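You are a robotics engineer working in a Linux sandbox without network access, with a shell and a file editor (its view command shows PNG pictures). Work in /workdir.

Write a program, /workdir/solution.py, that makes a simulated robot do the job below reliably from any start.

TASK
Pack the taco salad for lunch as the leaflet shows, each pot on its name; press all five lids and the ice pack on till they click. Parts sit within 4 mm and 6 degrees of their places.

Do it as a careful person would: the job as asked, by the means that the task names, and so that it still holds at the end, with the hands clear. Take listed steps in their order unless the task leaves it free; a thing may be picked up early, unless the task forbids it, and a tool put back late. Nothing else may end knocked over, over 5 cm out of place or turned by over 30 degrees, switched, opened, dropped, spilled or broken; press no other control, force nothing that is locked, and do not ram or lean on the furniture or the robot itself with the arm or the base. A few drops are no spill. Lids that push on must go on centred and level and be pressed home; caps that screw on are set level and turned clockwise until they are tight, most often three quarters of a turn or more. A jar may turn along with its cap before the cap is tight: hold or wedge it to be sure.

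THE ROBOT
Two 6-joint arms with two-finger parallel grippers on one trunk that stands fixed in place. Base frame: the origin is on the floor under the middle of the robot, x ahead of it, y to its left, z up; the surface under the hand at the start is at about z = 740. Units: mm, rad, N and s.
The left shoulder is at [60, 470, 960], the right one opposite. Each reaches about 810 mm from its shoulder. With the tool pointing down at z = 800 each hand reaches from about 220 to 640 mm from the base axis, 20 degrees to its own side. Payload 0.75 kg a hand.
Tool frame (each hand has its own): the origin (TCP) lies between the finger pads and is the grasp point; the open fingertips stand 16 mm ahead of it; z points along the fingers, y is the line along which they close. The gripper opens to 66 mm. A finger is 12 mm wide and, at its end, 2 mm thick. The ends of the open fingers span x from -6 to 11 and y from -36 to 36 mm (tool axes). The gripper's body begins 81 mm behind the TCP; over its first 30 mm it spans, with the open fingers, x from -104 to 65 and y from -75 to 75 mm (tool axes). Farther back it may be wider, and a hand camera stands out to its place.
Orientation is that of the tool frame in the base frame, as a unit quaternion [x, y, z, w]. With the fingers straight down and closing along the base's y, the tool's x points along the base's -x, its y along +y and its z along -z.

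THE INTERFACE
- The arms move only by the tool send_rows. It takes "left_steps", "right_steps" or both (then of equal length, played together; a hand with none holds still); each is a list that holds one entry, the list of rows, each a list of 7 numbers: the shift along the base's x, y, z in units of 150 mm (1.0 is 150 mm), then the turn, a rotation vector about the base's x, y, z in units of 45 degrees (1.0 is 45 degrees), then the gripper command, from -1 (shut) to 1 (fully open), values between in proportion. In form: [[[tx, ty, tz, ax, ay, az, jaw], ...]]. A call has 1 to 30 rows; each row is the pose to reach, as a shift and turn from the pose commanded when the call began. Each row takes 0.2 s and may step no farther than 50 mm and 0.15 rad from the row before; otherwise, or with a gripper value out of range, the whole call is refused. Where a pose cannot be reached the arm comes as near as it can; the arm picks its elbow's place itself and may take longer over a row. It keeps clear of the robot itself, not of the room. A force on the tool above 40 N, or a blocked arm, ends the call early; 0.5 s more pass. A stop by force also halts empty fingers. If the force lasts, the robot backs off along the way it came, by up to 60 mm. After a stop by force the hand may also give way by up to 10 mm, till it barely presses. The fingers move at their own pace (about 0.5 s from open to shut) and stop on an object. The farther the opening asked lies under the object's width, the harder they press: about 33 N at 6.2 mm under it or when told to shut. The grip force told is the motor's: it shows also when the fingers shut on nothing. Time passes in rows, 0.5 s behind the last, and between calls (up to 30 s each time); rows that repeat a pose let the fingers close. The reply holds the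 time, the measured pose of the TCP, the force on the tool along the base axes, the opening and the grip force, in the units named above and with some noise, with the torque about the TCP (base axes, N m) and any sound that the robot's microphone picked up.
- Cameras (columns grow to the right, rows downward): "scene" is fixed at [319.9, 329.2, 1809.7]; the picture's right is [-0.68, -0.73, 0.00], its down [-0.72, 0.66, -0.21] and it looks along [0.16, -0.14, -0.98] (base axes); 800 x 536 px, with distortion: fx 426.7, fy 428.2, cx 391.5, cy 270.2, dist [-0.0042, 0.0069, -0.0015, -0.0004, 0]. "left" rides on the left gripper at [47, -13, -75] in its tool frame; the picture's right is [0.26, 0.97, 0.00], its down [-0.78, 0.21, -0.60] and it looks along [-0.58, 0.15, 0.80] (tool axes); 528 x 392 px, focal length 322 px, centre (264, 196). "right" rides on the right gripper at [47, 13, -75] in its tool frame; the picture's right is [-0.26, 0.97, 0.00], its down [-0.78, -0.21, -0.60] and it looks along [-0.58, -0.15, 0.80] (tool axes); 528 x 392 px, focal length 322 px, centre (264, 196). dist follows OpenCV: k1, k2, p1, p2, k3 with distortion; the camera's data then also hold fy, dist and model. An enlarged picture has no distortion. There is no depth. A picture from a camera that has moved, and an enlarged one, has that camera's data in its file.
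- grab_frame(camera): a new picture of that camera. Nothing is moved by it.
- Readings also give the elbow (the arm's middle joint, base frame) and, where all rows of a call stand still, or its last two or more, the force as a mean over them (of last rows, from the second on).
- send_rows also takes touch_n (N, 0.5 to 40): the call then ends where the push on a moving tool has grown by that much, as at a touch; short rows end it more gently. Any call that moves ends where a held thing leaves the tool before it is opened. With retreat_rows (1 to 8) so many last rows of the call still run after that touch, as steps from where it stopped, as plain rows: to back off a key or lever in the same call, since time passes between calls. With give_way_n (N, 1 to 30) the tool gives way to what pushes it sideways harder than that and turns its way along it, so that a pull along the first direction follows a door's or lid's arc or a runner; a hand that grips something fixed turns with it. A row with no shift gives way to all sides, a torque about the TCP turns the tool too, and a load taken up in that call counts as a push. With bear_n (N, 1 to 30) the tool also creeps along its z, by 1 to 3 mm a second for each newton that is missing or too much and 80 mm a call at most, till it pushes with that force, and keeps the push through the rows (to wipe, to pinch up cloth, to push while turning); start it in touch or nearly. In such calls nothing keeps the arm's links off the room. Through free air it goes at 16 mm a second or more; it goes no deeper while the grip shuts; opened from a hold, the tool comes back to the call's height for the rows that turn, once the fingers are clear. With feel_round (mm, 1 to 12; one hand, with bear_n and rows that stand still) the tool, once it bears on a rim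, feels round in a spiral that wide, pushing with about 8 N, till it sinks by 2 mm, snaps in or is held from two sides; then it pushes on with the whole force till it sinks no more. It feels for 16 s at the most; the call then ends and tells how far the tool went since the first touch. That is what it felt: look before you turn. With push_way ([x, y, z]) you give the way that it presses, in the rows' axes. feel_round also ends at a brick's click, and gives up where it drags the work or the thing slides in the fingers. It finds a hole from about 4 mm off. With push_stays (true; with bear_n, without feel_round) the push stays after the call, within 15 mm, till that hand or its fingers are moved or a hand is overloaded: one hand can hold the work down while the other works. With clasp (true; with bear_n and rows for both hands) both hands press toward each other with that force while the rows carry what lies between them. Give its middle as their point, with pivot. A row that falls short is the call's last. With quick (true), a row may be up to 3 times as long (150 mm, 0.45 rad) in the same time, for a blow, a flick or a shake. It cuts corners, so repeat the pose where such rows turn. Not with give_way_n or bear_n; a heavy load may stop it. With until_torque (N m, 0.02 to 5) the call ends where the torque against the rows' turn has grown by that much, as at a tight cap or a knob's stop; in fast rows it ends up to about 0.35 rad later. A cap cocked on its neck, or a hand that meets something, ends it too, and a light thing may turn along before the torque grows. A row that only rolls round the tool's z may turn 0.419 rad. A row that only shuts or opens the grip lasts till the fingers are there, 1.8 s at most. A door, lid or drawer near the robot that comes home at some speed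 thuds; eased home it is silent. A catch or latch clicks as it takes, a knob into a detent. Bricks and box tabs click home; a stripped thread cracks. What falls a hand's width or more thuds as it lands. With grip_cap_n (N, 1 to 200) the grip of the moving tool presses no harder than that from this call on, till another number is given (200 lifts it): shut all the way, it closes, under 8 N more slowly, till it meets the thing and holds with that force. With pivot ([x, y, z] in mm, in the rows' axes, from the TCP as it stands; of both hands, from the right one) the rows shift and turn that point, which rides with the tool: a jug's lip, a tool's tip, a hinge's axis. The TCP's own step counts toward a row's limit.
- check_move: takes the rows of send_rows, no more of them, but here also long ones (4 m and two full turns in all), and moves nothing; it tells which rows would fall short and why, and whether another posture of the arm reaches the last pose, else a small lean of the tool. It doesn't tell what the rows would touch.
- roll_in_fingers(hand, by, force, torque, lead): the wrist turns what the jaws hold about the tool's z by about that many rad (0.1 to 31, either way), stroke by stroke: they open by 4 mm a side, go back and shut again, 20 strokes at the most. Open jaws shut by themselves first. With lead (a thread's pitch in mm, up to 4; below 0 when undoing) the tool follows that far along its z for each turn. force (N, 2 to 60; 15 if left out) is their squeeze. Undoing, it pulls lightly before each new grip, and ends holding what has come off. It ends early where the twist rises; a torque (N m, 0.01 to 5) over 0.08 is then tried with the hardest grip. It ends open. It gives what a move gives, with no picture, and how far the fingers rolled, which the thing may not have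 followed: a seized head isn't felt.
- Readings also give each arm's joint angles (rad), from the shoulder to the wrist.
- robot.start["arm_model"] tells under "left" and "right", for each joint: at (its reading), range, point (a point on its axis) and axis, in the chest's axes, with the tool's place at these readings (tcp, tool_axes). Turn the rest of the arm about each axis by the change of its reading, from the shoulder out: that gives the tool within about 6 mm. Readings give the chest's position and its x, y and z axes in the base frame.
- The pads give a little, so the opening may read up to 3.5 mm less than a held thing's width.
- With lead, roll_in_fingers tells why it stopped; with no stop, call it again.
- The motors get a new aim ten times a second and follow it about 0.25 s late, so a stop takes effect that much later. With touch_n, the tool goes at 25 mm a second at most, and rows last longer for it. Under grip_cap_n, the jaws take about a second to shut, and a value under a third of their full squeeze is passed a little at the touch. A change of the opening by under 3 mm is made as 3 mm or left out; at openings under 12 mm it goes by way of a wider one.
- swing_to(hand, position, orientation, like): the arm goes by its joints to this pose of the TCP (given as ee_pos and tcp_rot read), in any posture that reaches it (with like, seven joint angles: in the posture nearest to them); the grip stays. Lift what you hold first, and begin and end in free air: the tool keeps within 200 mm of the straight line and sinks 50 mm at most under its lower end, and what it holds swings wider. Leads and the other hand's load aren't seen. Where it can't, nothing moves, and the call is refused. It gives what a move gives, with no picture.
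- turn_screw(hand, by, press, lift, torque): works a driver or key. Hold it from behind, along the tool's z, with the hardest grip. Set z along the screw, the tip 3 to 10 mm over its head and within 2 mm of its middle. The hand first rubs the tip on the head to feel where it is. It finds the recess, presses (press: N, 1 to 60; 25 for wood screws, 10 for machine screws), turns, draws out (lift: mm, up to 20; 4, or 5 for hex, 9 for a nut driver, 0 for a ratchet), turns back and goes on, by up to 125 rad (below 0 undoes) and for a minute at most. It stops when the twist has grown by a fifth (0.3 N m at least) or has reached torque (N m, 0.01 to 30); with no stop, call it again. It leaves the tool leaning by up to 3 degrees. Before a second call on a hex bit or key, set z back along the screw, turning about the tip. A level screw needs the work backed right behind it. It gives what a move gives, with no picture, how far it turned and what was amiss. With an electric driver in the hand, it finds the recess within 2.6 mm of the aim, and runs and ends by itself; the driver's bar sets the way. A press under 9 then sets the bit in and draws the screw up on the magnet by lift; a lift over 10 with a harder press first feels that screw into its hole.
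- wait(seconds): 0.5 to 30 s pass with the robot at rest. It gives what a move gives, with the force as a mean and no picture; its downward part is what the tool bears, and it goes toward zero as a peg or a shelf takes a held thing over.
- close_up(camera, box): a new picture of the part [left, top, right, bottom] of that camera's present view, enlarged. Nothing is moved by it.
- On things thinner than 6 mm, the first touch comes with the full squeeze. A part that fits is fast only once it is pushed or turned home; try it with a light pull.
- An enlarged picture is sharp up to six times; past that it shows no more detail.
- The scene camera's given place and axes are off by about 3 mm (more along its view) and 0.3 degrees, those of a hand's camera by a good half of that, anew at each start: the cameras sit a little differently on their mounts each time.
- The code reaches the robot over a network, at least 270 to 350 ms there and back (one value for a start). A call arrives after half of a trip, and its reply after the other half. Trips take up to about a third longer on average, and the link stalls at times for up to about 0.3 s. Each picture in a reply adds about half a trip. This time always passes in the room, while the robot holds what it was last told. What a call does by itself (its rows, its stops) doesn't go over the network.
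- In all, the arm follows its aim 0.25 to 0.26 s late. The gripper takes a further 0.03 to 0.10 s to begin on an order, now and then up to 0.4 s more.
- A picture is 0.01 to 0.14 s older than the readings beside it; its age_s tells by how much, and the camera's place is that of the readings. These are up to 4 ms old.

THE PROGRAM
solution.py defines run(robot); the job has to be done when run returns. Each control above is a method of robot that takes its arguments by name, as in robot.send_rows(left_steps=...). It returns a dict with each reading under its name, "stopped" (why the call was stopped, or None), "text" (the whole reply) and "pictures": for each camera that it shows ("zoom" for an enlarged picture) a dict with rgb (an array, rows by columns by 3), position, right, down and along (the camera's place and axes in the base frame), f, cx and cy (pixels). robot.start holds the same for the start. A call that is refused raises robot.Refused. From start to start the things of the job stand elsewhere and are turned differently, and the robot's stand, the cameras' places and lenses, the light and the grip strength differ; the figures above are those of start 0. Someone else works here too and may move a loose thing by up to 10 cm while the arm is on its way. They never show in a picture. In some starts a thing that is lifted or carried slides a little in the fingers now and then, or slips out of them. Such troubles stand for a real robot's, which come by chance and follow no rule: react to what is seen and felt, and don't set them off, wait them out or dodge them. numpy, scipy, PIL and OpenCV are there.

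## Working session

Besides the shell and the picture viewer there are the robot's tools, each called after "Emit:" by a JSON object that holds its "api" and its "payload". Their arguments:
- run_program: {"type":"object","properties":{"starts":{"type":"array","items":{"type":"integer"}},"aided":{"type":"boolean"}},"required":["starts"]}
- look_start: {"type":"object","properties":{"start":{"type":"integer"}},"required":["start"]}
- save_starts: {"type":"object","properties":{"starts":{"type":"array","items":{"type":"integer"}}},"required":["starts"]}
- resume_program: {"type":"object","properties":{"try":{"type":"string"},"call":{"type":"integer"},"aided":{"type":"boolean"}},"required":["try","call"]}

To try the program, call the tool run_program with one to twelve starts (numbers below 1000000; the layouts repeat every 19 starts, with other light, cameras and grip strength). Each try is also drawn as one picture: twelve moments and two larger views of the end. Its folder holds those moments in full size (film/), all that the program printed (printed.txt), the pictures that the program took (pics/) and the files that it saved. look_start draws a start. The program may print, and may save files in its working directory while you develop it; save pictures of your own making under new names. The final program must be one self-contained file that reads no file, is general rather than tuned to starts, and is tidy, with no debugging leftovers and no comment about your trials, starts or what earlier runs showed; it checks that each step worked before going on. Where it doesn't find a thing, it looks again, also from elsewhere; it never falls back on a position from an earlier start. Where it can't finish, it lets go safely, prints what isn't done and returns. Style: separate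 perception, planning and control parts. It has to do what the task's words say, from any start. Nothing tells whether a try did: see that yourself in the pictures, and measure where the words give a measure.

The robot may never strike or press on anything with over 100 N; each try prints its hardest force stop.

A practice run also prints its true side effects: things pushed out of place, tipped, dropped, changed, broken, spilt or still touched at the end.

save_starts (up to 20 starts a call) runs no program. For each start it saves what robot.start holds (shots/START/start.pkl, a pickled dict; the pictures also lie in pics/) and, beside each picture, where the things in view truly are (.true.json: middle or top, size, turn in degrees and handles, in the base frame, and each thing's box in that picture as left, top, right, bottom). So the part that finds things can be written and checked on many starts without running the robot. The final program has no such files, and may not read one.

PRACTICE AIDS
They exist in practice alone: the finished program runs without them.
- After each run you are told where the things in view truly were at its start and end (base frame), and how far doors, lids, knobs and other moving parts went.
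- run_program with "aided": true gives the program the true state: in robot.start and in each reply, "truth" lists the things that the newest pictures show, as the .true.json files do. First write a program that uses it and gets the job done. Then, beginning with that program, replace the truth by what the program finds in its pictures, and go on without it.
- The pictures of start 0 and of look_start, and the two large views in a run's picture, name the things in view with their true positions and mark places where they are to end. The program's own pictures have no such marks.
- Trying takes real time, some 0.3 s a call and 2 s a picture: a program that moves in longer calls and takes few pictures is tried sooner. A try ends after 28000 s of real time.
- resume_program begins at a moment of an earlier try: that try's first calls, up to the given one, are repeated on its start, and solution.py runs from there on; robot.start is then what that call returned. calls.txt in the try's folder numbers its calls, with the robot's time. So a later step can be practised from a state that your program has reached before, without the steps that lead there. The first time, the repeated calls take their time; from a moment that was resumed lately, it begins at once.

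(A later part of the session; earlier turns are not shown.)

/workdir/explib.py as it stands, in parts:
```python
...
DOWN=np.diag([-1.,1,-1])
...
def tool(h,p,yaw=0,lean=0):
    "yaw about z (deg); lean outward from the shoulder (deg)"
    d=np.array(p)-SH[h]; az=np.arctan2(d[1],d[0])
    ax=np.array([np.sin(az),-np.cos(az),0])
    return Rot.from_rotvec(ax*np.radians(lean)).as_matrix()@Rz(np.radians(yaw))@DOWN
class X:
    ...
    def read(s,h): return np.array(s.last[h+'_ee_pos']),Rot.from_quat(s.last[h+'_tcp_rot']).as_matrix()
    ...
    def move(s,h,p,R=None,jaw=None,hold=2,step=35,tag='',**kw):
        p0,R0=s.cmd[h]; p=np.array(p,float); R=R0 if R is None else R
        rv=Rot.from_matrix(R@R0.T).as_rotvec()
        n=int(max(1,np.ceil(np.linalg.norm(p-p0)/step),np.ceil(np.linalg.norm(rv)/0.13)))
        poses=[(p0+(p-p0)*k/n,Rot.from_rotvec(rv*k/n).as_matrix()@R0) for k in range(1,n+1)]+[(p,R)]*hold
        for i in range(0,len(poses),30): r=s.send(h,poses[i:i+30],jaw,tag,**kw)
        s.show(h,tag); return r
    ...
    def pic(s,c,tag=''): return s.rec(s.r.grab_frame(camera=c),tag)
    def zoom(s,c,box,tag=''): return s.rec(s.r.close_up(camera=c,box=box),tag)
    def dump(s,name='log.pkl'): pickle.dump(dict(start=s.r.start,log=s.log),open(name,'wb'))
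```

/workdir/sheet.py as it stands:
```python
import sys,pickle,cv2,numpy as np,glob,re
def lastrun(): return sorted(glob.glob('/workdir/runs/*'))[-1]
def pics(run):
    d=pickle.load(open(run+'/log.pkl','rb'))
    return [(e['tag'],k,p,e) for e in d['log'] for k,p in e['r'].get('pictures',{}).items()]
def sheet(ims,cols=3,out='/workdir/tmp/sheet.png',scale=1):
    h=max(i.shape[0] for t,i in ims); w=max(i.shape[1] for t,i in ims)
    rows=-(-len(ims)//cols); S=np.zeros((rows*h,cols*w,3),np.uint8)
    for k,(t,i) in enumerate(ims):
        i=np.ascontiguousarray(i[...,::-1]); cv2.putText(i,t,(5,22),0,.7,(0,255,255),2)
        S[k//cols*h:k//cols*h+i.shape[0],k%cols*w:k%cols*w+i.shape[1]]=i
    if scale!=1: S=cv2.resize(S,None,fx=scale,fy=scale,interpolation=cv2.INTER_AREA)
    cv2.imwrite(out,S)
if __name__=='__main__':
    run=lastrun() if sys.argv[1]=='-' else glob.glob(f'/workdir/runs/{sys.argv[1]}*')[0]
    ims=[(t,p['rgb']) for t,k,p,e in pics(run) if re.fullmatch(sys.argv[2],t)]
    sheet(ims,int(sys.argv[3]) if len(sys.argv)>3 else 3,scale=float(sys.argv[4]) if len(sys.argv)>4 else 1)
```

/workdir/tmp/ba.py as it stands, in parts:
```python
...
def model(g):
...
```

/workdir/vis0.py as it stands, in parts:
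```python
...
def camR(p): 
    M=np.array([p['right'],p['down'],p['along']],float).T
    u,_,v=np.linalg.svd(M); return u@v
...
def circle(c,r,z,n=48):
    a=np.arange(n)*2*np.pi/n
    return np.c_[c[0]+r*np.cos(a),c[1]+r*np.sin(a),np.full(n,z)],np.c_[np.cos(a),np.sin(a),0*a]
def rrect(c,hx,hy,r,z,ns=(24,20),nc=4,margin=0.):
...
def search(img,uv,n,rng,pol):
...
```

Emit:
{"api": "run_program", "payload": {"starts": [10,5], "aided": true}}

```text
start 10: the program ran to its end; ended at 200 s after 102 calls; force stops 0; side effects: none; picture: runs/007_start10/film.png
truly, at the start (base frame, mm): salad tub middle [543.0, 34.0, 785.0], turned -4.0 degrees; pot holder middle [558.0, 294.0, 759.0], turned -96.0 degrees; mince pot middle [313.0, 241.0, 768.0], turned -95.0 degrees; bean pot middle [322.0, 340.0, 768.0], turned -95.0 degrees; tomato pot middle [394.0, 326.0, 768.0], turned -141.0 degrees; cheese pot middle [410.0, 249.0, 768.0], turned 90.0 degrees; travel fork middle [299.0, -121.0, 752.0], turned 97.0 degrees; pot lid middle [415.0, -117.0, 753.0], turned -90.0 degrees; pot lid middle [415.0, -189.0, 753.0], turned -90.0 degrees; pot lid middle [415.0, -261.0, 753.0], turned -90.0 degrees; pot lid middle [415.0, -333.0, 753.0], turned -90.0 degrees; tub lid middle [565.0, -180.0, 751.0], turned -94.0 degrees; ice pack middle [330.0, -305.0, 758.0], turned -90.0 degrees; prep board middle [370.0, -225.0, 743.0], turned -90.0 degrees; prep board middle [357.0, 287.0, 743.0], turned -95.0 degrees
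truly, at the end (base frame, mm): salad tub middle [543.0, 34.0, 785.0], turned -4.0 degrees; pot holder middle [558.0, 294.0, 759.0], turned -96.0 degrees; mince pot middle [313.0, 241.0, 768.0], turned -95.0 degrees; bean pot middle [322.0, 340.0, 768.0], turned -95.0 degrees; tomato pot middle [394.0, 326.0, 768.0], turned -141.0 degrees; cheese pot middle [410.0, 249.0, 768.0], turned 90.0 degrees; travel fork middle [299.0, -121.0, 752.0], turned 97.0 degrees; pot lid middle [415.0, -117.0, 753.0], turned -90.0 degrees; pot lid middle [415.0, -189.0, 753.0], turned -90.0 degrees; pot lid middle [415.0, -261.0, 753.0], turned -90.0 degrees; pot lid middle [415.0, -333.0, 753.0], turned -90.0 degrees; tub lid middle [565.0, -180.0, 751.0], turned -94.0 degrees; ice pack middle [330.0, -305.0, 758.0], turned -90.0 degrees; prep board middle [357.0, 287.0, 743.0], turned -95.0 degrees; prep board middle [370.0, -225.0, 743.0], turned -90.0 degrees

start 5: the program ran to its end; ended at 211 s after 102 calls; force stops 0; side effects: none; picture: runs/007_start5/film.png
truly, at the start (base frame, mm): salad tub middle [544.0, 46.0, 785.0], turned -93.0 degrees; pot holder middle [624.0, 306.0, 759.0], turned -90.0 degrees; mince pot middle [362.0, 212.0, 768.0], turned 155.0 degrees; bean pot middle [359.0, 314.0, 768.0], turned -83.0 degrees; tomato pot middle [436.0, 331.0, 768.0], turned -55.0 degrees; cheese pot middle [441.0, 203.0, 768.0], turned 128.0 degrees; travel fork middle [373.0, -164.0, 752.0], turned -90.0 degrees; pot lid middle [458.0, -122.0, 753.0], turned -90.0 degrees; pot lid middle [458.0, -194.0, 753.0], turned -90.0 degrees; pot lid middle [458.0, -266.0, 753.0], turned -90.0 degrees; pot lid middle [481.0, -344.0, 753.0],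 turned -38.0 degrees; tub lid middle [615.0, -195.0, 751.0], turned -90.0 degrees; ice pack middle [350.0, -299.0, 758.0], turned 11.0 degrees; prep board middle [413.0, -230.0, 743.0], turned -90.0 degrees; prep board middle [424.0, 298.0, 743.0], turned -83.0 degrees
truly, at the end (base frame, mm): salad tub middle [544.0, 46.0, 785.0], turned -93.0 degrees; pot holder middle [624.0, 306.0, 759.0], turned -90.0 degrees; mince pot middle [362.0, 212.0, 768.0], turned 155.0 degrees; bean pot middle [359.0, 314.0, 768.0], turned -83.0 degrees; tomato pot middle [436.0, 331.0, 768.0], turned -55.0 degrees; cheese pot middle [441.0, 203.0, 768.0], turned 128.0 degrees; travel fork middle [373.0, -164.0, 752.0], turned -90.0 degrees; pot lid middle [458.0, -122.0, 753.0], turned -90.0 degrees; pot lid middle [458.0, -194.0, 753.0], turned -90.0 degrees; pot lid middle [458.0, -266.0, 753.0], turned -90.0 degrees; pot lid middle [481.0, -344.0, 753.0], turned -38.0 degrees; tub lid middle [615.0, -195.0, 751.0], turned -90.0 degrees; ice pack middle [350.0, -299.0, 758.0], turned 11.0 degrees; prep board middle [424.0, 298.0, 743.0], turned -83.0 degrees; prep board middle [413.0, -230.0, 743.0], turned -90.0 degrees
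```

```bash
cd /workdir; cat > bat.py <<'EOF'
"general offline bundle adjustment helpers"
from vis0 import *; from sheet import *; from kin0 import *
from scipy.optimize import least_squares
np.set_printoptions(suppress=True,linewidth=200,precision=2,sign=' ')
def E(PN,pol=0,vis='top',ch='lum',tag=0,thr=6): return dict(P=PN[0],N=PN[1],pol=pol,vis=vis,ch=ch,tag=tag,thr=thr)
def chan(rgb,ch):
    f=cv2.GaussianBlur(rgb.astype('f4'),(0,0),.6); R,G,B=f[...,0],f[...,1],f[...,2]
    return dict(lum=lambda:f.mean(2),orange=lambda:400*(R-G)/(R+G+10),blue=lambda:200*(B-R)/(R+B+10),teal=lambda:200*(G-R)/(G+R+10),B=lambda:B,G=lambda:G,R=lambda:R)[ch]()
class Pic:
    def __init__(s,tag,h,p,e,mask=None):
        s.tag,s.h,s.p,s.st=tag,h,p,e['state']; s.mask=mask; s.ch={}
        s.tcp=np.array(s.st[h+'_ee_pos']) if h in('left','right') else np.array(p['position']); s.d=np.zeros(6); s.R0=camR(p); s.c0=np.array(p['position'])
    def pose(s,d=None):
        d=s.d if d is None else d; dR=Rot.from_rotvec(d[3:]/200).as_matrix(); return s.tcp+d[:3]+dR@(s.c0-s.tcp),dR@s.R0
    def proj(s,P,d=None): return proj(P,*s.pose(d),s.p['f'],s.p['cx'],s.p['cy'])
    def img(s,ch):
        if ch not in s.ch: s.ch[ch]=chan(s.p['rgb'],ch)
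        return s.ch[ch]
    def obs(s,M,rng,tags=None):
        c,R=s.pose(); out=[];k=0; H,W=s.p['rgb'].shape[:2]
        for e in M:
            P,N=e['P'],e['N']; idx=k+np.arange(len(P)); k+=len(P)
            if tags is not None and e['tag'] not in tags: continue
            uv=s.proj(P); T=e.get('T',np.cross([0,0,1],N)); tg=s.proj(P+T*.1)-uv; n=np.c_[tg[:,1],-tg[:,0]]; n/=np.linalg.norm(n,axis=1)[:,None]
            n*=np.sign(((s.proj(P+N*.1)-uv)*n).sum(1))[:,None]
            fc=((c-P)*N).sum(1)/np.linalg.norm(c-P,axis=1)
            ok=(uv>3).all(1)&(uv<[W-4,H-4]).all(1)&((P-c)@R[:,2]>20)
            if callable(e['vis']): ok&=e['vis'](P,c,fc)
            else: ok&=dict(top=fc>-2,far=fc<0,near=fc>.15)[e['vis']]
            if s.mask is not None: ok[ok]=s.mask[uv[ok,1].astype(int),uv[ok,0].astype(int)]==0
            if not ok.any(): continue
            uv,n,idx=uv[ok],n[ok],idx[ok]
            off,st=search(s.img(e['ch']),uv,n,rng,np.full(len(uv),e['pol'])); ok=st>e['thr']
            out.append((idx[ok],(uv+off[:,None]*n)[ok],n[ok]))
        return [np.concatenate(a) for a in zip(*out)] if out else [np.zeros(0,int),np.zeros((0,2)),np.zeros((0,2))]
    def res(s,P,o,d=None): return ((s.proj(P[o[0]],d)-o[1])*o[2]).sum(1)
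    def fit(s,M,sched,w=.05):
        P=allP(M); d0=s.d.copy()
        for rng,tags in sched:
            o=s.obs(M,rng,tags)
            s.d=least_squares(lambda d:np.r_[s.res(P,o,d),(d-d0)*w],s.d,loss='cauchy',f_scale=max(.4,rng/6)).x
        r=abs(s.res(P,o)); return (r<.7).sum(),len(r)
    def draw(s,M,o=None,k=1.5):
        im=cv2.resize(s.p['rgb'],None,fx=k,fy=k,interpolation=cv2.INTER_CUBIC); P=allP(M); P=P if o is None else P[o[0]]
        for u in s.proj(P): cv2.circle(im,tuple(((u+.5)*k-.5).round().astype(int)),1,(255,0,255),-1)
        return s.tag,im
def allP(M): return np.vstack([e['P'] for e in M])
def place(M,c,yaw):
    R=Rot.from_euler('z',yaw,degrees=True).as_matrix()
    return [dict(e,P=e['P']@R.T+c,N=e['N']@R.T) for e in M]
def load(run,pat):
    L=[Pic(t,k,p,e) for t,k,p,e in pics(glob.glob(f'/workdir/runs/{run}*')[0]) if re.fullmatch(pat,t)]
    if len(L)>6:
        fm=cv2.dilate((np.percentile([s.p['rgb'].max(2) for s in L],75,axis=0)<75).astype('u1'),np.ones((9,9)))
        for s in L: s.mask=fm
    return L
def ba(L,model,g,extra=lambda g:[],sched=(3,2,1.5),free=True,w=.01):
    names=list(g); x=np.array(list(g.values()),float); n=len(x); x0=x.copy()
    for rng in sched:
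        M=model(**dict(zip(names,x))); Os=[s.obs(M,rng) for s in L]; D0=np.array([s.d for s in L])
        def F(v):
            gg=dict(zip(names,v[:n])); P=allP(model(**gg)); D=v[n:].reshape(-1,6) if free else D0
            return np.concatenate([s.res(P,o,d) for s,o,d in zip(L,Os,D)]+[extra(gg),(v[:n]-x0)*.1,((D-D0)*w).ravel()])
        r=least_squares(F,np.r_[x,D0.ravel()] if free else x,loss='cauchy',f_scale=.5,max_nfev=10); x=r.x[:n]
        if free:
            for s,d in zip(L,r.x[n:].reshape(-1,6)): s.d=d
    g=dict(zip(names,x.round(2).tolist())); print(g,'med',np.median(abs(r.fun)).round(3),len(r.fun)); return g,Os
def holder(hx=95.5,hy=75.5,cr=11,t=2,rx=55,ry=42,ri=23.4,ro=26.8,rh=11.3,lx=21.1,ly=7,lz=2.5):
    M=[E(rrect([0,0],hx,hy,cr,t),1,'far',thr=12),E(rrect([0,0],hx,hy,cr,0),1,'near',thr=12)]
    for sx in(1,-1):
        for sy in(1,-1):
            c=[sx*rx,sy*ry]; k=len(M)
            def lab(P,cam,fc,k=k):
                hit=P+(cam-P)*((rh-lz)/(cam[2]-P[:,2]))[:,None]; return np.linalg.norm((hit-P.mean(0))[:,:2],axis=1)<ri-1
            M+=[E(rrect(c,lx,ly,0,lz,(10,3),0),-1,lab,tag=1,thr=25),E(circle(c,ri,rh,24),1,lambda P,c,f:f<-.2,tag=2,thr=3),E(circle(c,ro,rh,24),-1,'near',tag=2,thr=3),E(circle(c,ro,t,24),1,'near',tag=2,thr=3)]
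    return M
def tublid(hx=104,hy=84,cr=12,t=11,fx=59,fy=27,fr=6,fw=3,fh=23):
    return [E(rrect([0,0],hx,hy,cr,t),-1,'far','orange',thr=15),E(rrect([0,0],hx,hy,cr,0),-1,'near','orange',thr=15),E(rrect([0,0],hx,hy,cr,t),-1,'near',tag=1),
      E(rrect([0,0],fx,fy,fr,fh,(20,8),2),-1,'near',tag=2),E(rrect([0,0],fx,fy,fr,t,(20,8),2),1,'near',tag=2),E(rrect([0,0],fx-fw,fy-fw,max(fr-fw,.5),fh,(20,8),2),1,lambda P,c,f:f<-.15,tag=2),E(rrect([0,0],fx-fw,fy-fw,max(fr-fw,.5),t,(20,8),2),-1,lambda P,c,f:f<-.15,tag=2)]
EOF
cat > tmp/arm.py <<'EOF'
import sys; sys.path.insert(0,'/workdir')
from bat import *
out={}
for run in('007_start10','007_start5'):
    st=pickle.load(open(f'runs/{run}/log.pkl','rb'))['start']; T={t['name']:t for t in st['truth']}
    for h,name,mod,g in(('left','pot holder',holder,dict(cr=11,t=2,rx=55,ry=42,ri=23.4,ro=26.8,rh=11.3,lx=21.1,ly=7,lz=2.5)),('right','tub lid',tublid,dict(cr=12,t=11,fx=59,fy=27,fr=6,fw=3,fh=23))):
        L=load(run,h[0]+r'\d+'); t=T[name]; model=lambda **g:place(mod(**g),[*t['centre'][:2],740],t['yaw']); M=model(**g)
        D=[]
        for s in L[:7]:
            s.fit(M,[(35,[0]),(20,[0]),(10,[0]),(5,[0]),(2,None)],.2); D.append(s.d)
        d=np.median(D,0); good=[]
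        for s in L:
            s.d=d.copy(); n=s.fit(M,[(15,[0]),(8,[0]),(4,[0]),(2,[0,1])],.1)
            if n[0]>.6*n[1] and n[0]>40: good.append(s)
        g,Os=ba(good,model,g)
        print(run,h,len(good),len(L)); out[run,h]=(st,[(s.st,s.d) for s in good])
        if run=='007_start10':
            for s in good[:12]: print(s.tcp,s.d[:3],np.degrees(s.d[3:]/200))
sheet([s.draw(model(**g),o) for s,o in list(zip(good,Os))[:2]],2)
pickle.dump(out,open('tmp/arm.pkl','wb'))
EOF
time python3 tmp/arm.py
```

```text
{'cr': 10.17, 't': 3.61, 'rx': 55.35, 'ry': 41.95, 'ri': 23.49, 'ro': 27.18, 'rh': 12.59, 'lx': 20.95, 'ly': 7.91, 'lz': 9.49} med 0.231 4814
007_start10 left 24 26
[ 567.9  238.2  933.4] [-0.45 -0.22  1.86] [-0.09  0.02 -1.02]
[ 422.5  278.4  970.5] [-1.3   1.42  3.11] [-0.28 -0.12 -0.87]
[ 450.5  257.1  978.2] [-3.63  2.17  2.31] [-0.92 -0.28 -1.26]
[ 517.9  220.7  950.2] [-9.08  5.79  4.01] [-1.75 -1.47 -1.67]
[ 551.8  313.9  910. ] [-2.01  0.43  2.28] [-0.59 -0.5  -0.98]
[ 499.1  289.9  953.3] [-5.09  3.35  2.1 ] [-0.94 -0.93 -1.32]
[ 508.   266.4  969.7] [-8.11  5.09  4.48] [-1.48 -1.17 -1.48]
[ 481.8  227.5  979.5] [-6.66  5.81  4.16] [-1.57 -0.69 -1.62]
[ 508.3  381.1  972.7] [-7.38 -3.54  4.86] [ 0.63 -1.24 -0.55]
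[ 515.7  346.8  960.7] [-6.87 -0.43  2.68] [ 0.03 -1.35 -0.98]
[ 526.7  148.9  907.4] [-1.72 -0.49  1.77] [-0.35  0.09 -1.21]
[ 414.   258.6  899.5] [-2.39  1.68  2.  ] [-0.38 -0.29 -0.91]
{'cr': 13.35, 't': 11.39, 'fx': 58.49, 'fy': 26.78, 'fr': 7.51, 'fw': 3.27, 'fh': 21.4} med 0.147 4165
007_start10 right 22 22
[ 419.6 -192.3  955.7] [-1.5  -2.42 -4.29] [-1.16 -0.16  0.63]
[ 561.5 -279.3  887.7] [-1.24 -3.62 -1.32] [-0.91  0.12  0.55]
[ 466.  -214.9  907. ] [-1.9  -3.35 -4.  ] [-1.02 -0.24  0.74]
[466.4 -75.1 896. ] [-0.35 -1.85 -2.49] [-1.03 -0.13  0.66]
[ 525.9 -331.5  941.4] [-1.73 -3.01 -0.78] [-0.76  0.19  0.51]
[ 498.7 -321.1  885.4] [-0.22 -3.82 -3.4 ] [-0.82 -0.02  0.65]
[ 492.3 -310.1  921.4] [-0.1  -4.5  -3.21] [-0.77 -0.    0.64]
[ 528.5 -270.4  978.7] [-1.93 -3.55 -2.04] [-0.87  0.03  0.51]
[ 435.  -199.7  882.1] [-0.56 -2.54 -2.66] [-0.96  0.1   0.76]
[ 516.6 -202.6  949.2] [-2.07 -3.7  -2.52] [-0.76 -0.02  0.64]
[ 462.7 -324.4  878.2] [-1.3  -2.89 -2.44] [-0.88  0.1   0.63]
[ 414.3 -221.2  938.4] [-1.61 -2.46 -4.24] [-1.03 -0.25  0.59]
{'cr': 10.47, 't': 2.25, 'rx': 55.08, 'ry': 42.07, 'ri': 23.33, 'ro': 27.0, 'rh': 11.88, 'lx': 21.17, 'ly': 4.74, 'lz': 2.89} med 0.08 4532
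007_start5 left 24 26
{'cr': 13.29, 't': 10.94, 'fx': 58.41, 'fy': 26.54, 'fr': 7.49, 'fw': 2.82, 'fh': 21.06} med 0.138 3672
007_start5 right 20 22
real	0m42.050s
user	0m57.757s
sys	0m0.361s
```

```bash
cd /workdir; cat > tmp/lab.py <<'EOF'
import sys; sys.path.insert(0,'/workdir')
from bat import *
ims=[]
for run,c,yaw in(('007_start5',[624,306,740],-90),('007_start10',[558,294,740],-96)):
  L=load(run,r'l\d+'); M=place(holder(),c,yaw); Rz=Rot.from_euler('z',yaw,degrees=True).as_matrix()
  for s in L[:7]: s.fit(M,[(35,[0]),(20,[0]),(10,[0]),(5,[0]),(2,[0])],.2)
  d=np.median([s.d for s in L[:7]],0)
  for s in (L[0],L[4]):
    s.d=d.copy(); s.fit(M,[(15,[0]),(8,[0]),(4,[0]),(2,[0,2]),(2,[0,2])],.1)
    X,Y=np.meshgrid(np.arange(-100,100,.25),np.arange(80,-80,-.25)); P=np.c_[X.ravel(),Y.ravel(),X.ravel()*0+2.5]@Rz.T+c
    uv=s.proj(P).reshape(*X.shape,2).astype('f4'); im=cv2.remap(s.p['rgb'],uv[...,0],uv[...,1],cv2.INTER_CUBIC)
    for sx in(1,-1):
        for sy in(1,-1): cv2.rectangle(im,(int((100+sx*55-21.1)*4),int((80-sy*42-7)*4)),(int((100+sx*55+21.1)*4),int((80-sy*42+7)*4)),(255,0,0),1)
    ims.append((s.tag,im))
sheet(ims[:4:2],2)
EOF
python3 tmp/lab.py
```

```text
(no output)
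```

View /workdir/tmp/sheet.png

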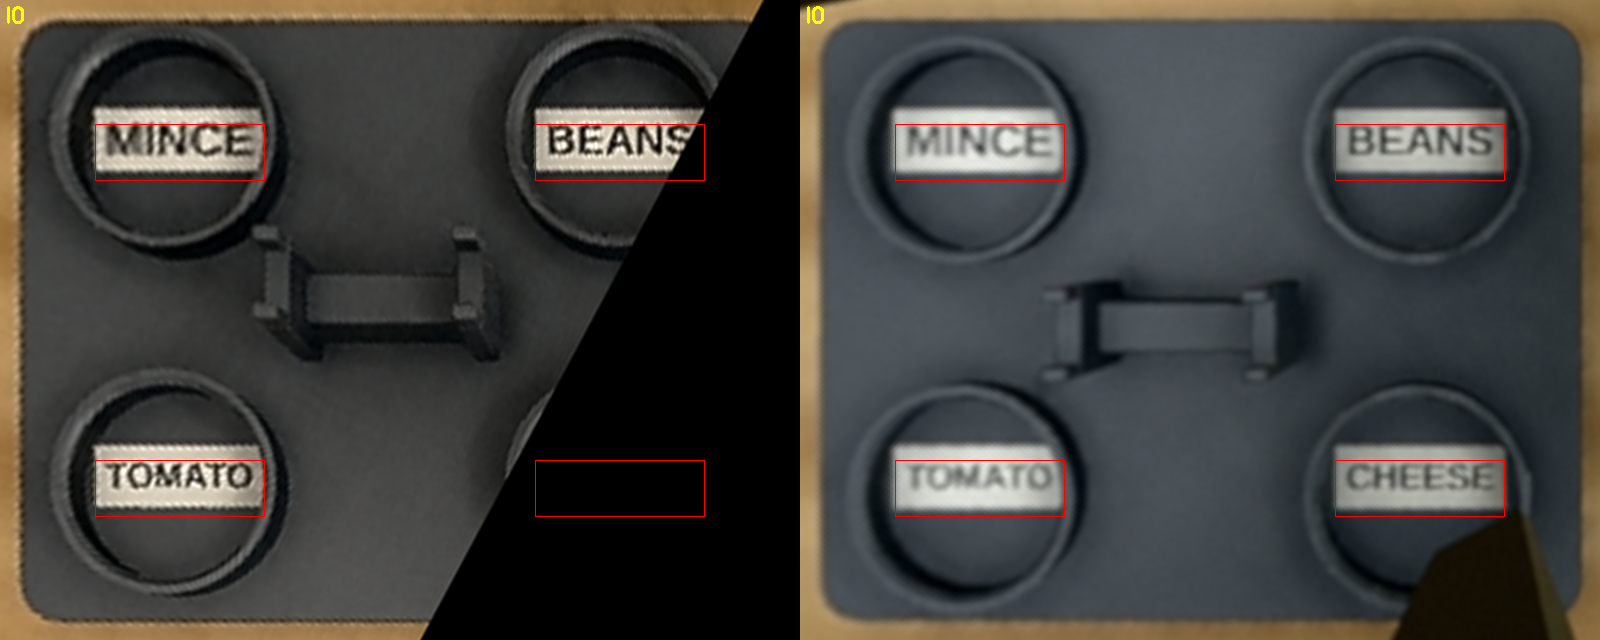

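```bash
cd /workdir; python3 - <<'EOF'
s=open('bat.py').read()
s=s.replace("lx=21.1,ly=7,lz=2.5):","lx=21.1,ly=8,lz=2.5,lo=3):").replace("E(rrect(c,lx,ly,0,lz,(10,3),0)","E(rrect([c[0],c[1]+lo],lx,ly,0,lz,(10,3),0)").replace("[:,:2],axis=1)<ri-1","[:,:2],axis=1)<ri-2")
open('bat.py','w').write(s)
s=open('tmp/arm.py').read()
s=s.replace("ly=7,lz=2.5","ly=8,lz=2.5,lo=3").replace("if run=='007_start10':","if 0:").replace("dict(cr=12,t=11,fx=59,fy=27,fr=6,fw=3,fh=23)","dict(cr=13.3,t=11,fx=58.5,fy=26.6,fr=7.5,fw=3,fh=21.5)")
open('tmp/arm.py','w').write(s)
EOF
python3 tmp/arm.py
cat > tmp/armfit.py <<'EOF'
import sys; sys.path.insert(0,'/workdir')
from bat import *
out=pickle.load(open('tmp/arm.pkl','rb'))
d=pickle.load(open('runs/004_start16/log.pkl','rb'))
out['004','left']=(d['start'],[(st,np.r_[tt-st['left_ee_pos'],200*Rot.from_matrix(R@Rot.from_quat(st['left_tcp_rot']).as_matrix().T).as_rotvec()]) for i,(st,tt,R) in enumerate(pickle.load(open('tmp/ba.pkl','rb'))) if i not in(11,13,15)])
for (run,h),(st,L) in out.items():
    K=Kin(st,h); Y=np.array([d for s,d in L]); print(run,h,'mean',Y.mean(0)[:3],np.degrees(Y.mean(0)[3:]/200),'std',Y.std(0)[:3],np.degrees(Y.std(0)[3:]/200))
    def feats(s,kind):
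        q=np.array(s[h+'_joint angles'])[J]; p,R,Jm=K.fk(q,True); Jm=Jm.copy(); Jm[3:]*=200; Z=np.zeros((3,3)); F=[]
        cam=R@np.array([47,0,-75])
        F+=[np.r_[np.eye(3),Z]*3, np.r_[R,Z]*1.5]
        Rm=np.r_[np.cross(R.T,-cam).T,R*200]*.003; F+=[Rm]
        F+=[np.r_[np.cross([0,0,1],p-[560,50,0]*np.array([1,0,0])),0,0,200][:,None]*.006]
        if 'j' in kind: F+=[Jm*.04]
        if 'r' in kind: F+=[np.r_[Z,np.eye(3)*200]*.04]
        if 'o' in kind: F+=[np.r_[Z,Jm[3:]]*.04] if 0 else [np.r_[np.zeros((3,6)),Jm[3:]]*.04]
        if 'g' in kind: F+=[Jm[:,[1,2,4]]*Jm[2,[1,2,4]]/500*.02]
        if 's' in kind: F+=[Jm*(q-[.4,.6,1.4,0,1.1,0])*.01]
        return np.hstack(F)
    for kind in('r','j','jr','jg','o','jo','jgs','jogs'):
        A=np.vstack([feats(s,kind) for s,d in L]); x=np.linalg.solve(A.T@A+np.eye(A.shape[1])*.25,A.T@Y.ravel()); r=(Y.ravel()-A@x).reshape(-1,6)
        print('   ',kind.ljust(5),r.std(0)[:3],np.degrees(r.std(0)[3:]/200),'|x|',np.linalg.norm(x).round(1),(np.degrees(x[10:16]*.04),x[:3]*3,x[3:6]*1.5) if kind in('j','jg') else '')
EOF
python3 tmp/armfit.py
```

```text
{'cr': 10.48, 't': 2.55, 'rx': 55.21, 'ry': 42.1, 'ri': 23.73, 'ro': 26.85, 'rh': 11.39, 'lx': 21.56, 'ly': 7.95, 'lz': 3.29, 'lo': 3.06} med 0.111 5210
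007_start10 left 26 26
{'cr': 13.34, 't': 11.38, 'fx': 58.49, 'fy': 26.78, 'fr': 7.51, 'fw': 3.28, 'fh': 21.4} med 0.146 4169
007_start10 right 22 22
{'cr': 10.52, 't': 2.11, 'rx': 55.08, 'ry': 42.07, 'ri': 23.35, 'ro': 26.96, 'rh': 11.77, 'lx': 21.21, 'ly': 7.68, 'lz': 2.75, 'lo': 3.02} med 0.074 5269
007_start5 left 26 26
{'cr': 13.31, 't': 10.94, 'fx': 58.41, 'fy': 26.54, 'fr': 7.48, 'fw': 2.83, 'fh': 21.06} med 0.137 3675
007_start5 right 20 22
007_start10 left mean [-0.41  1.04  1.48] [-0.49  0.05 -1.08] std [ 0.54  0.52  0.29] [ 0.16  0.13  0.1 ]
    r     [ 0.28  0.42  0.29] [ 0.12  0.09  0.08] |x| 3.3 
    j     [ 0.28  0.42  0.3 ] [ 0.08  0.06  0.03] |x| 1.3 (array([-0.03, -0.1 ,  0.05,  0.63, -0.11, -1.09]), array([-0.76,  2.41,  0.32]), array([ 0.09, -0.  , -0.64]))
    jr    [ 0.28  0.4   0.31] [ 0.08  0.06  0.03] |x| 1.1 
    jg    [ 0.28  0.42  0.3 ] [ 0.08  0.07  0.03] |x| 1.2 (array([-0.03, -0.29,  0.11,  0.63, -0.07, -1.08]), array([-0.6 ,  2.29,  0.  ]), array([ 0.11, -0.01, -0.56]))
    o     [ 0.28  0.42  0.29] [ 0.08  0.06  0.03] |x| 1.4 
    jo    [ 0.27  0.4   0.3 ] [ 0.08  0.06  0.03] |x| 1.1 
    jgs   [ 0.26  0.41  0.28] [ 0.08  0.06  0.03] |x| 1.4 
    jogs  [ 0.26  0.39  0.28] [ 0.08  0.06  0.03] |x| 1.3 
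007_start10 right mean [-1.   -3.21 -2.73] [-0.92 -0.01  0.62] std [ 0.72  1.04  0.94] [ 0.11  0.12  0.07]
    r     [ 0.33  0.41  0.87] [ 0.08  0.12  0.07] |x| 2.0 
    j     [ 0.35  0.43  0.62] [ 0.09  0.09  0.08] |x| 2.4 (array([ 0.03, -0.51,  0.15, -0.71,  0.82, -0.28]), array([ 1.43,  0.46, -5.4 ]), array([ 1.53,  0.9 ,  0.18]))
    jr    [ 0.28  0.36  0.63] [ 0.08  0.09  0.06] |x| 2.3 
    jg    [ 0.35  0.43  0.58] [ 0.09  0.09  0.08] |x| 2.3 (array([ 0.02, -0.07, -0.48, -0.71,  0.68, -0.3 ]), array([ 1.04,  0.23, -3.35]), array([ 1.49,  0.89,  0.92]))
    o     [ 0.33  0.41  0.87] [ 0.08  0.08  0.07] |x| 2.0 
    jo    [ 0.29  0.35  0.62] [ 0.08  0.08  0.07] |x| 2.5 
    jgs   [ 0.34  0.41  0.52] [ 0.09  0.09  0.08] |x| 2.3 
    jogs  [ 0.28  0.34  0.51] [ 0.08  0.09  0.07] |x| 2.4 
007_start5 left mean [  4.78 -12.78   0.22] [ 5.37 -2.57 -4.62] std [  9.56  33.49   8.2 ] [ 3.81  3.43  2.6 ]
    r     [ 10.98  31.54   8.31] [ 3.74  3.46  2.59] |x| 27.5 
    j     [  9.51  30.74   7.62] [ 3.77  3.57  2.79] |x| 16.2 (array([-0.18,  5.17, -9.81, -4.74,  3.9 , -6.96]), array([ -6.79, -20.29, -11.45]), array([ 4.18, -0.06, -6.24]))
    jr    [  9.55  30.87   7.6 ] [ 3.73  3.49  2.59] |x| 16.1 
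    jg    [  9.56  30.81   7.5 ] [ 3.73  3.37  2.79] |x| 21.6 (array([  0.02,  11.45, -14.02,  -4.81,   1.95,  -6.99]), array([-13.23, -16.22,  21.41]), array([  3.6 ,   0.35,  10.74]))
    o     [ 10.98  31.54   8.31] [ 3.77  3.55  2.79] |x| 27.7 
    jo    [  9.61  30.61   7.43] [ 3.77  3.55  2.79] |x| 17.5 
    jgs   [  9.58  29.99   7.15] [ 3.64  3.19  2.75] |x| 35.5 
    jogs  [  9.26  29.56   6.78] [ 3.65  3.3   2.77] |x| 43.2 
007_start5 right mean [-1.91 -1.92 -2.6 ] [-0.51  0.08  6.79] std [ 0.74  0.84  0.64] [ 1.13  0.63  0.37]
    r     [ 0.72  0.69  0.7 ] [ 0.61  0.37  0.34] |x| 17.2 
    j     [ 0.57  0.6   0.54] [ 0.12  0.17  0.1 ] |x| 3.9 (array([-0.38, -0.22,  0.26,  0.93,  0.44, -7.53]), array([ 0.24, -0.15, -3.52]), array([ 0.8 ,  0.03, -0.45]))
    jr    [ 0.55  0.56  0.54] [ 0.12  0.17  0.09] |x| 4.0 
    jg    [ 0.57  0.61  0.54] [ 0.11  0.16  0.1 ] |x| 4.1 (array([-0.38, -0.15,  0.24,  0.93,  0.45, -7.53]), array([ 0.28, -0.11, -3.83]), array([ 0.8 ,  0.03, -1.09]))
    o     [ 0.72  0.7   0.69] [ 0.12  0.17  0.1 ] |x| 4.2 
    jo    [ 0.54  0.55  0.5 ] [ 0.12  0.17  0.1 ] |x| 3.4 
    jgs   [ 0.5   0.59  0.57] [ 0.12  0.15  0.1 ] |x| 4.0 
    jogs  [ 0.48  0.53  0.54] [ 0.11  0.15  0.09] |x| 3.5 
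004 left mean [ 0.82  2.15 -2.2 ] [-1.53  2.67  4.69] std [ 1.6   2.13  1.01] [ 0.39  0.19  0.3 ]
    r     [ 0.42  0.6   1.17] [ 0.25  0.12  0.28] |x| 5.6 
    j     [ 0.28  0.41  0.2 ] [ 0.07  0.06  0.05] |x| 3.5 (array([-0.86, -0.12, -0.22,  2.52,  2.22,  3.19]), array([ 3.87, -0.43, -2.06]), array([-2.03,  1.58,  1.99]))
    jr    [ 0.24  0.23  0.21] [ 0.06  0.06  0.06] |x| 3.4 
    jg    [ 0.27  0.4   0.2 ] [ 0.07  0.07  0.05] |x| 3.5 (array([-0.86,  0.02, -0.17,  2.52,  2.18,  3.19]), array([ 3.85, -0.42, -2.  ]), array([-2.04,  1.58,  1.69]))
    o     [ 0.41  0.59  1.17] [ 0.06  0.06  0.06] |x| 3.7 
    jo    [ 0.22  0.2   0.2 ] [ 0.06  0.06  0.05] |x| 3.3 
    jgs   [ 0.23  0.38  0.19] [ 0.07  0.07  0.06] |x| 3.3 
    jogs  [ 0.18  0.18  0.18] [ 0.05  0.06  0.06] |x| 3.0 
```

```bash
cd /workdir
python3 - <<'EOF'
import json
for s in range(19):
    T={}
    for c in ['scene','left','right']:
        for t in json.load(open(f'/workdir/shots/{s}/pics/000_{c}.true.json'))['things']: T[(t['name'],tuple(t['centre']))]=t
    print(s,[(t['name'],t['tilt'],t['centre'][2]) for t in T.values() if t['tilt'] and t['name']!='lunch leaflet' or t['foot_top_z'][0]<745 and t['name'] in('pot lid','ice pack','travel fork') or t['name'].endswith('pot') and t['centre'][2]!=768])
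EOF
cat > solution.py <<'EOF'
import sys,os
sys.path.insert(0,'/workdir')
from explib import *; from kin0 import *
def run(robot):
    x=X(robot); x.show=lambda *a:None
    h='left'
    x.move('right',[300,-400,1050])
    def view(p,yaw,lean,tag,box=None,jaw=None):
        x.move(h,p,tool(h,p,yaw,lean),hold=3,jaw=jaw); x.pic(h,tag)
        if box: x.zoom(h,box,'z'+tag)
    view([480,270,900],0,0,'h0')
    for j in (0.5,0,-0.5,-1,1): view([420,470,900],0,0,f'f{j}',jaw=j)
    k=0
    for p,yaw,lean in [([390,245,860],0,0),([400,250,830],0,0),([390,250,830],40,0),([400,270,830],-50,0),([410,260,830],-110,0),([375,325,830],0,0),([390,310,830],90,0),([330,330,830],-90,0),([330,260,830],-120,0),([330,250,830],100,0),([380,300,880],-150,10),([385,330,835],0,15)]:
        view(p,yaw,lean,f'p{k}',[100,40,430,285]); k+=1
    x.move(h,[400,250,920],DOWN); k=0
    for p,yaw,lean in [([450,80,940],-20,0),([470,60,900],0,0),([480,100,900],-50,5),([500,120,910],-90,5),([480,60,900],-30,15),([500,80,880],-60,15),([440,40,900],20,5),([490,150,930],-120,5)]:
        view(p,yaw,lean,f't{k}'); k+=1
    x.move(h,[450,200,930],DOWN); view([480,270,900],0,0,'h1'); view([530,290,850],0,0,'h2',[130,60,400,260]); view([560,310,850],-90,0,'h3',[130,60,400,260])
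    x.dump()
EOF
```

```text
0 [('travel fork', 5, 751.0)]
1 []
2 []
3 [('mince pot', 19, 767.0)]
4 []
5 []
6 [('mince pot', 15, 766.0)]
7 [('pot lid', 0, 746.0)]
8 []
9 []
10 []
11 []
12 []
13 []
14 [('ice pack', 12, 758.0)]
15 [('pot lid', 10, 751.0)]
16 [('mince pot', 18, 766.0)]
17 []
18 [('travel fork', 5, 751.0)]
```

Emit:
{"api": "run_program", "payload": {"starts": [10], "aided": true}}

```text
start 10: the program ran to its end; ended at 128 s after 75 calls; force stops 0; side effects: none; picture: runs/008_start10/film.png
truly, at the start (base frame, mm): salad tub middle [543.0, 34.0, 785.0], turned -4.0 degrees; pot holder middle [558.0, 294.0, 759.0], turned -96.0 degrees; mince pot middle [313.0, 241.0, 768.0], turned -95.0 degrees; bean pot middle [322.0, 340.0, 768.0], turned -95.0 degrees; tomato pot middle [394.0, 326.0, 768.0], turned -141.0 degrees; cheese pot middle [410.0, 249.0, 768.0], turned 90.0 degrees; travel fork middle [299.0, -121.0, 752.0], turned 97.0 degrees; pot lid middle [415.0, -117.0, 753.0], turned -90.0 degrees; pot lid middle [415.0, -189.0, 753.0], turned -90.0 degrees; pot lid middle [415.0, -261.0, 753.0], turned -90.0 degrees; pot lid middle [415.0, -333.0, 753.0], turned -90.0 degrees; tub lid middle [565.0, -180.0, 751.0], turned -94.0 degrees; ice pack middle [330.0, -305.0, 758.0], turned -90.0 degrees; prep board middle [370.0, -225.0, 743.0], turned -90.0 degrees; prep board middle [357.0, 287.0, 743.0], turned -95.0 degrees
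truly, at the end (base frame, mm): salad tub middle [543.0, 34.0, 785.0], turned -4.0 degrees; pot holder middle [558.0, 294.0, 759.0], turned -96.0 degrees; mince pot middle [313.0, 241.0, 768.0], turned -95.0 degrees; bean pot middle [322.0, 340.0, 768.0], turned -95.0 degrees; tomato pot middle [368.0, 312.0, 768.0], turned -142.0 degrees; cheese pot middle [410.0, 249.0, 768.0], turned 90.0 degrees; travel fork middle [299.0, -121.0, 752.0], turned 97.0 degrees; pot lid middle [415.0, -117.0, 753.0], turned -90.0 degrees; pot lid middle [415.0, -189.0, 753.0], turned -90.0 degrees; pot lid middle [415.0, -261.0, 753.0], turned -90.0 degrees; pot lid middle [415.0, -333.0, 753.0], turned -90.0 degrees; tub lid middle [565.0, -180.0, 751.0], turned -94.0 degrees; ice pack middle [330.0, -305.0, 758.0], turned -90.0 degrees; prep board middle [357.0, 287.0, 743.0], turned -95.0 degrees; checked tea towel middle [667.0, 585.0, 764.0], its own corners [[704.0, 534.0, 741.0], [546.0, 602.0, 741.0], [593.0, 518.0, 741.0], [853.0, 649.0, 741.0]], 17% lying open; lunch leaflet middle [780.0, 41.0, 873.0], turned -88.0 degrees
```

```bash
cd /workdir; python3 sheet.py - 'zp(1|4|6|7|9)|zh3' 3 0.9
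```

```text
(no output)
```

View /workdir/tmp/sheet.png

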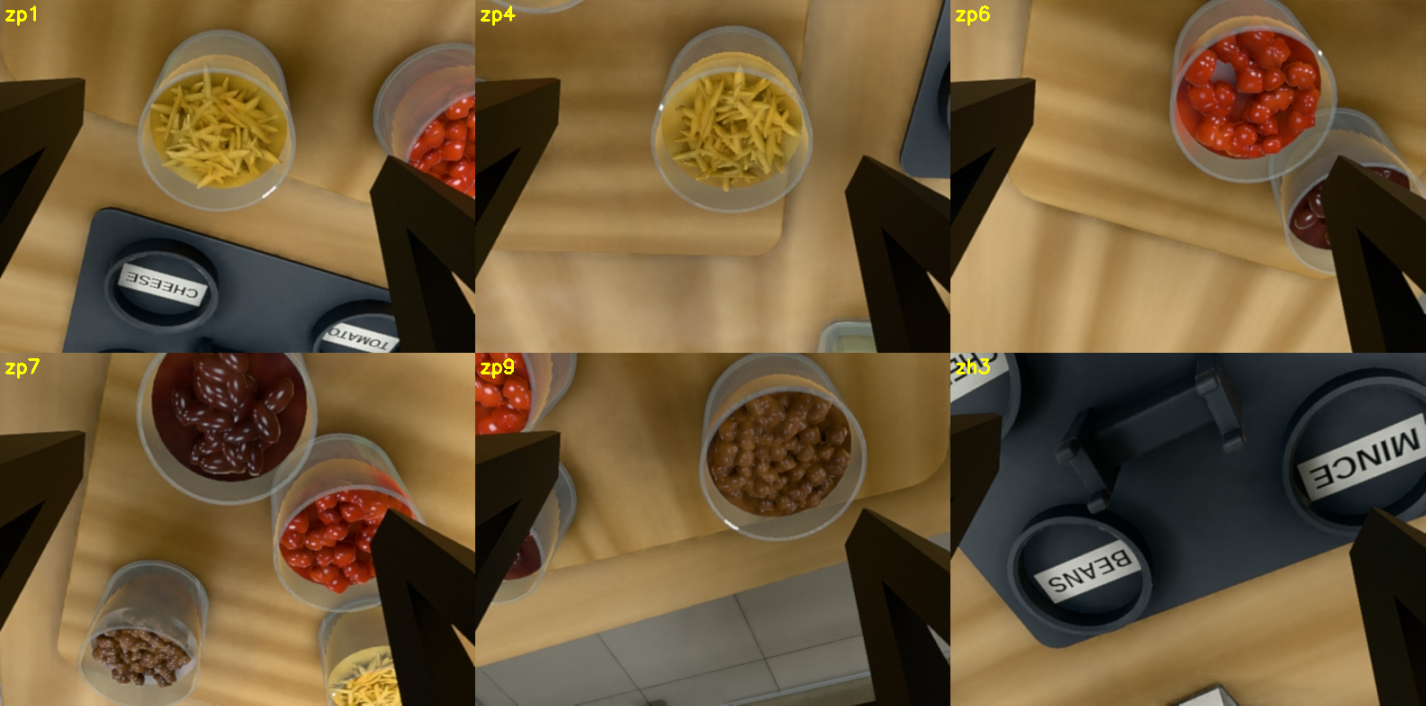

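```bash
cd /workdir; python3 - <<'EOF'
import sys; sys.path.insert(0,'/workdir')
from bat import *
d=pickle.load(open(lastrun()+'/log.pkl','rb'))
for e in d['log']:
    r=e['r']
    if 'time' in r and (np.linalg.norm(r['left_ee_pos']-e['cmd']['left'][0])>17 or r['stopped'] or 'short' in r['text']): print(e['cmd']['left'][0],r['left_ee_pos'],r['left_joint angles'],r['stopped'],[l for l in r['text'].split('\n') if 'short' in l])
EOF
python3 sheet.py - 't(0|1|3|5)|f(0|-1)' 3
```

```text
[ 330.  250.  830.] [325.1, 256.3, 834.7] [0.691, 0.23, 0.0, 2.087, -0.03, 0.852, -3.058] None ['left hand out of reach, approached as far as the arm can: row 14 (row 14: joint 6 at its end (1 is at the shoulder); short by 1.0 mm and 0.122 rad)']
```

View /workdir/tmp/sheet.png

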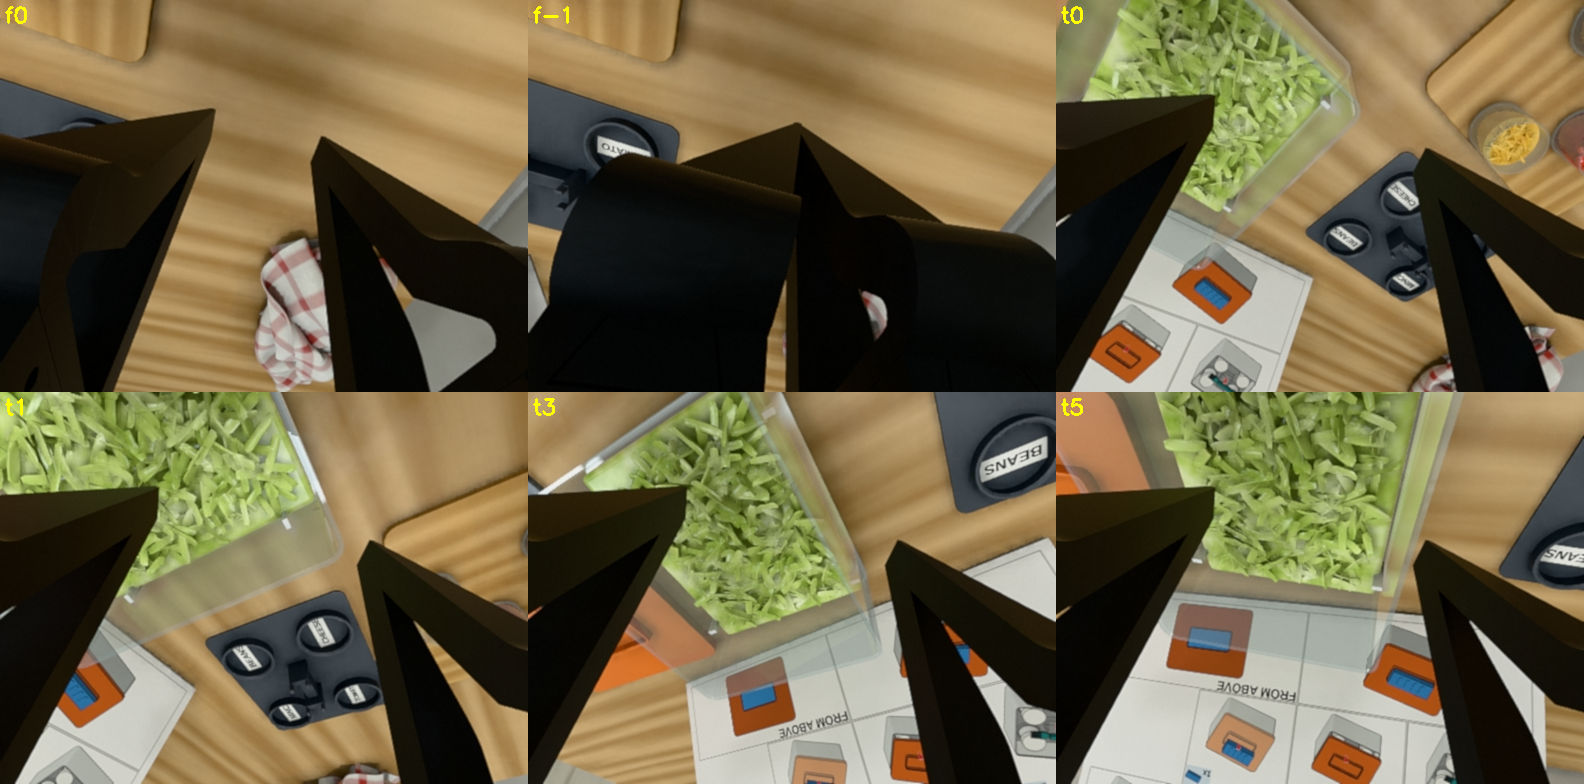

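```bash
cd /workdir; cat > tmp/fing.py <<'EOF'
import sys; sys.path.insert(0,'/workdir')
from bat import *
from scipy.optimize import minimize
# mounts
MT={}
for h in('left','right'):
    A=[]
    for s in range(19):
        d=pickle.load(open(f'shots/{s}/start.pkl','rb')); p=d['pictures'][h]; R=Rot.from_quat(d[h+'_tcp_rot']).as_matrix()
        A.append(np.c_[R.T@camR(p),R.T@(np.array(p['position'])-d[h+'_ee_pos'])])
    MT[h]=np.mean(A,0); print(h,MT[h].round(4).tolist(),np.std(A,0).max(0))
pickle.dump(MT,open('tmp/mount.pkl','wb'))
# blade edges from 38 open-finger pictures
def blade(side,w,tx0,tx1,tt,bx0,bx1,bt,zb=-40):
    return np.array([[x,side*(w/2+y),z] for z,xs,t in((16,(tx0,tx1),tt),(zb,(bx0,bx1),bt)) for x in xs for y in(0,t)])
L=[(e['state']['left_gripper_width'],p['rgb']) for t,k,p,e in pics(glob.glob('runs/008*')[0]) if t[0]=='f']
def draw(v,w,h='left',k=2):
    m=np.zeros((392*k,528*k),'u1'); M=MT[h]; sh=v[-3:]
    for side,c in((-1,v[6:11]),(1,v[11:16])):
        box=np.array([[x,side*(w/2+y),z] for x in(c[0],-20) for y in(c[1],c[2]) for z in(c[3],-55)]+[[c[0]-8,side*(w/2+y),c[3]+c[4]] for y in(c[1],c[2])])
        for P in(blade(side,w,*v[:6]),box):
            Q=(P+sh-M[:,3])@M[:,:3]; Q[:,2]=np.maximum(Q[:,2],3); uv=(322.4*Q[:,:2]/Q[:,2:]+[264,196])*k-.5
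            cv2.fillConvexPoly(m,cv2.convexHull((uv*16).astype('i4')),1,shift=4)
    return cv2.resize(m.astype('f4'),(528,392),interpolation=cv2.INTER_AREA)
T=[]
for w,im in L:
    f=im.astype(int); m=((f.max(2)<48)|((f[...,0]<85)&(f[...,2]<30))).astype('u1'); m=cv2.morphologyEx(m,cv2.MORPH_OPEN,np.ones((3,3)))
    T.append(m)
def cost(v): 
    c=0
    for (w,_),t in zip(L,T):
        d=draw(v,w,k=1)-t; c+=np.maximum(d,0).sum()+4*np.maximum(-d,0).sum()
    return c
v=np.array([-6,6,2,-14,14,14, 22,0,28,-45,5, 22,14,38,-45,5, 0,0,0.]); rng=np.random.default_rng(0); best=cost(v)
for it in range(5000):
    u=v+rng.normal(size=len(v))*(rng.random(len(v))<.2)*(3 if it<2000 else .7)*np.r_[.1,.1,.1,np.ones(13),.3,.3,.3]; c=cost(u)
    if c<best: best,v=c,u
print(v.round(1),best)
ims=[]
for (w,im) in L:
    im=im.copy(); cv2.drawContours(im,cv2.findContours((draw(v,w)>.5).astype('u1'),cv2.RETR_LIST,cv2.CHAIN_APPROX_NONE)[0],-1,(0,255,0),1); ims.append((str(w),im))
sheet(ims,3,scale=.8)
EOF
time python3 tmp/fing.py
```

```text
left [[0.2569, -0.7759, -0.5761, 47.1463], [0.9664, 0.2061, 0.1534, -12.6495], [-0.0003, -0.5962, 0.8028, -74.8142]] [ 0.    0.    0.    0.53]
right [[-0.2558, -0.7762, -0.5762, 46.9742], [0.9667, -0.2051, -0.1529, 12.6705], [0.0004, -0.5962, 0.8029, -75.5506]] [ 0.    0.    0.    1.22]
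[ -4.2   7.5   2.9  -9.4  21.1  20.9  19.8   3.6  65.4 -36.6   3.9  20.9   5.3  58.3 -37.9  11.6   0.2  -1.5   1.4] 59153.0
real	0m10.419s
user	0m10.494s
sys	0m0.080s
```

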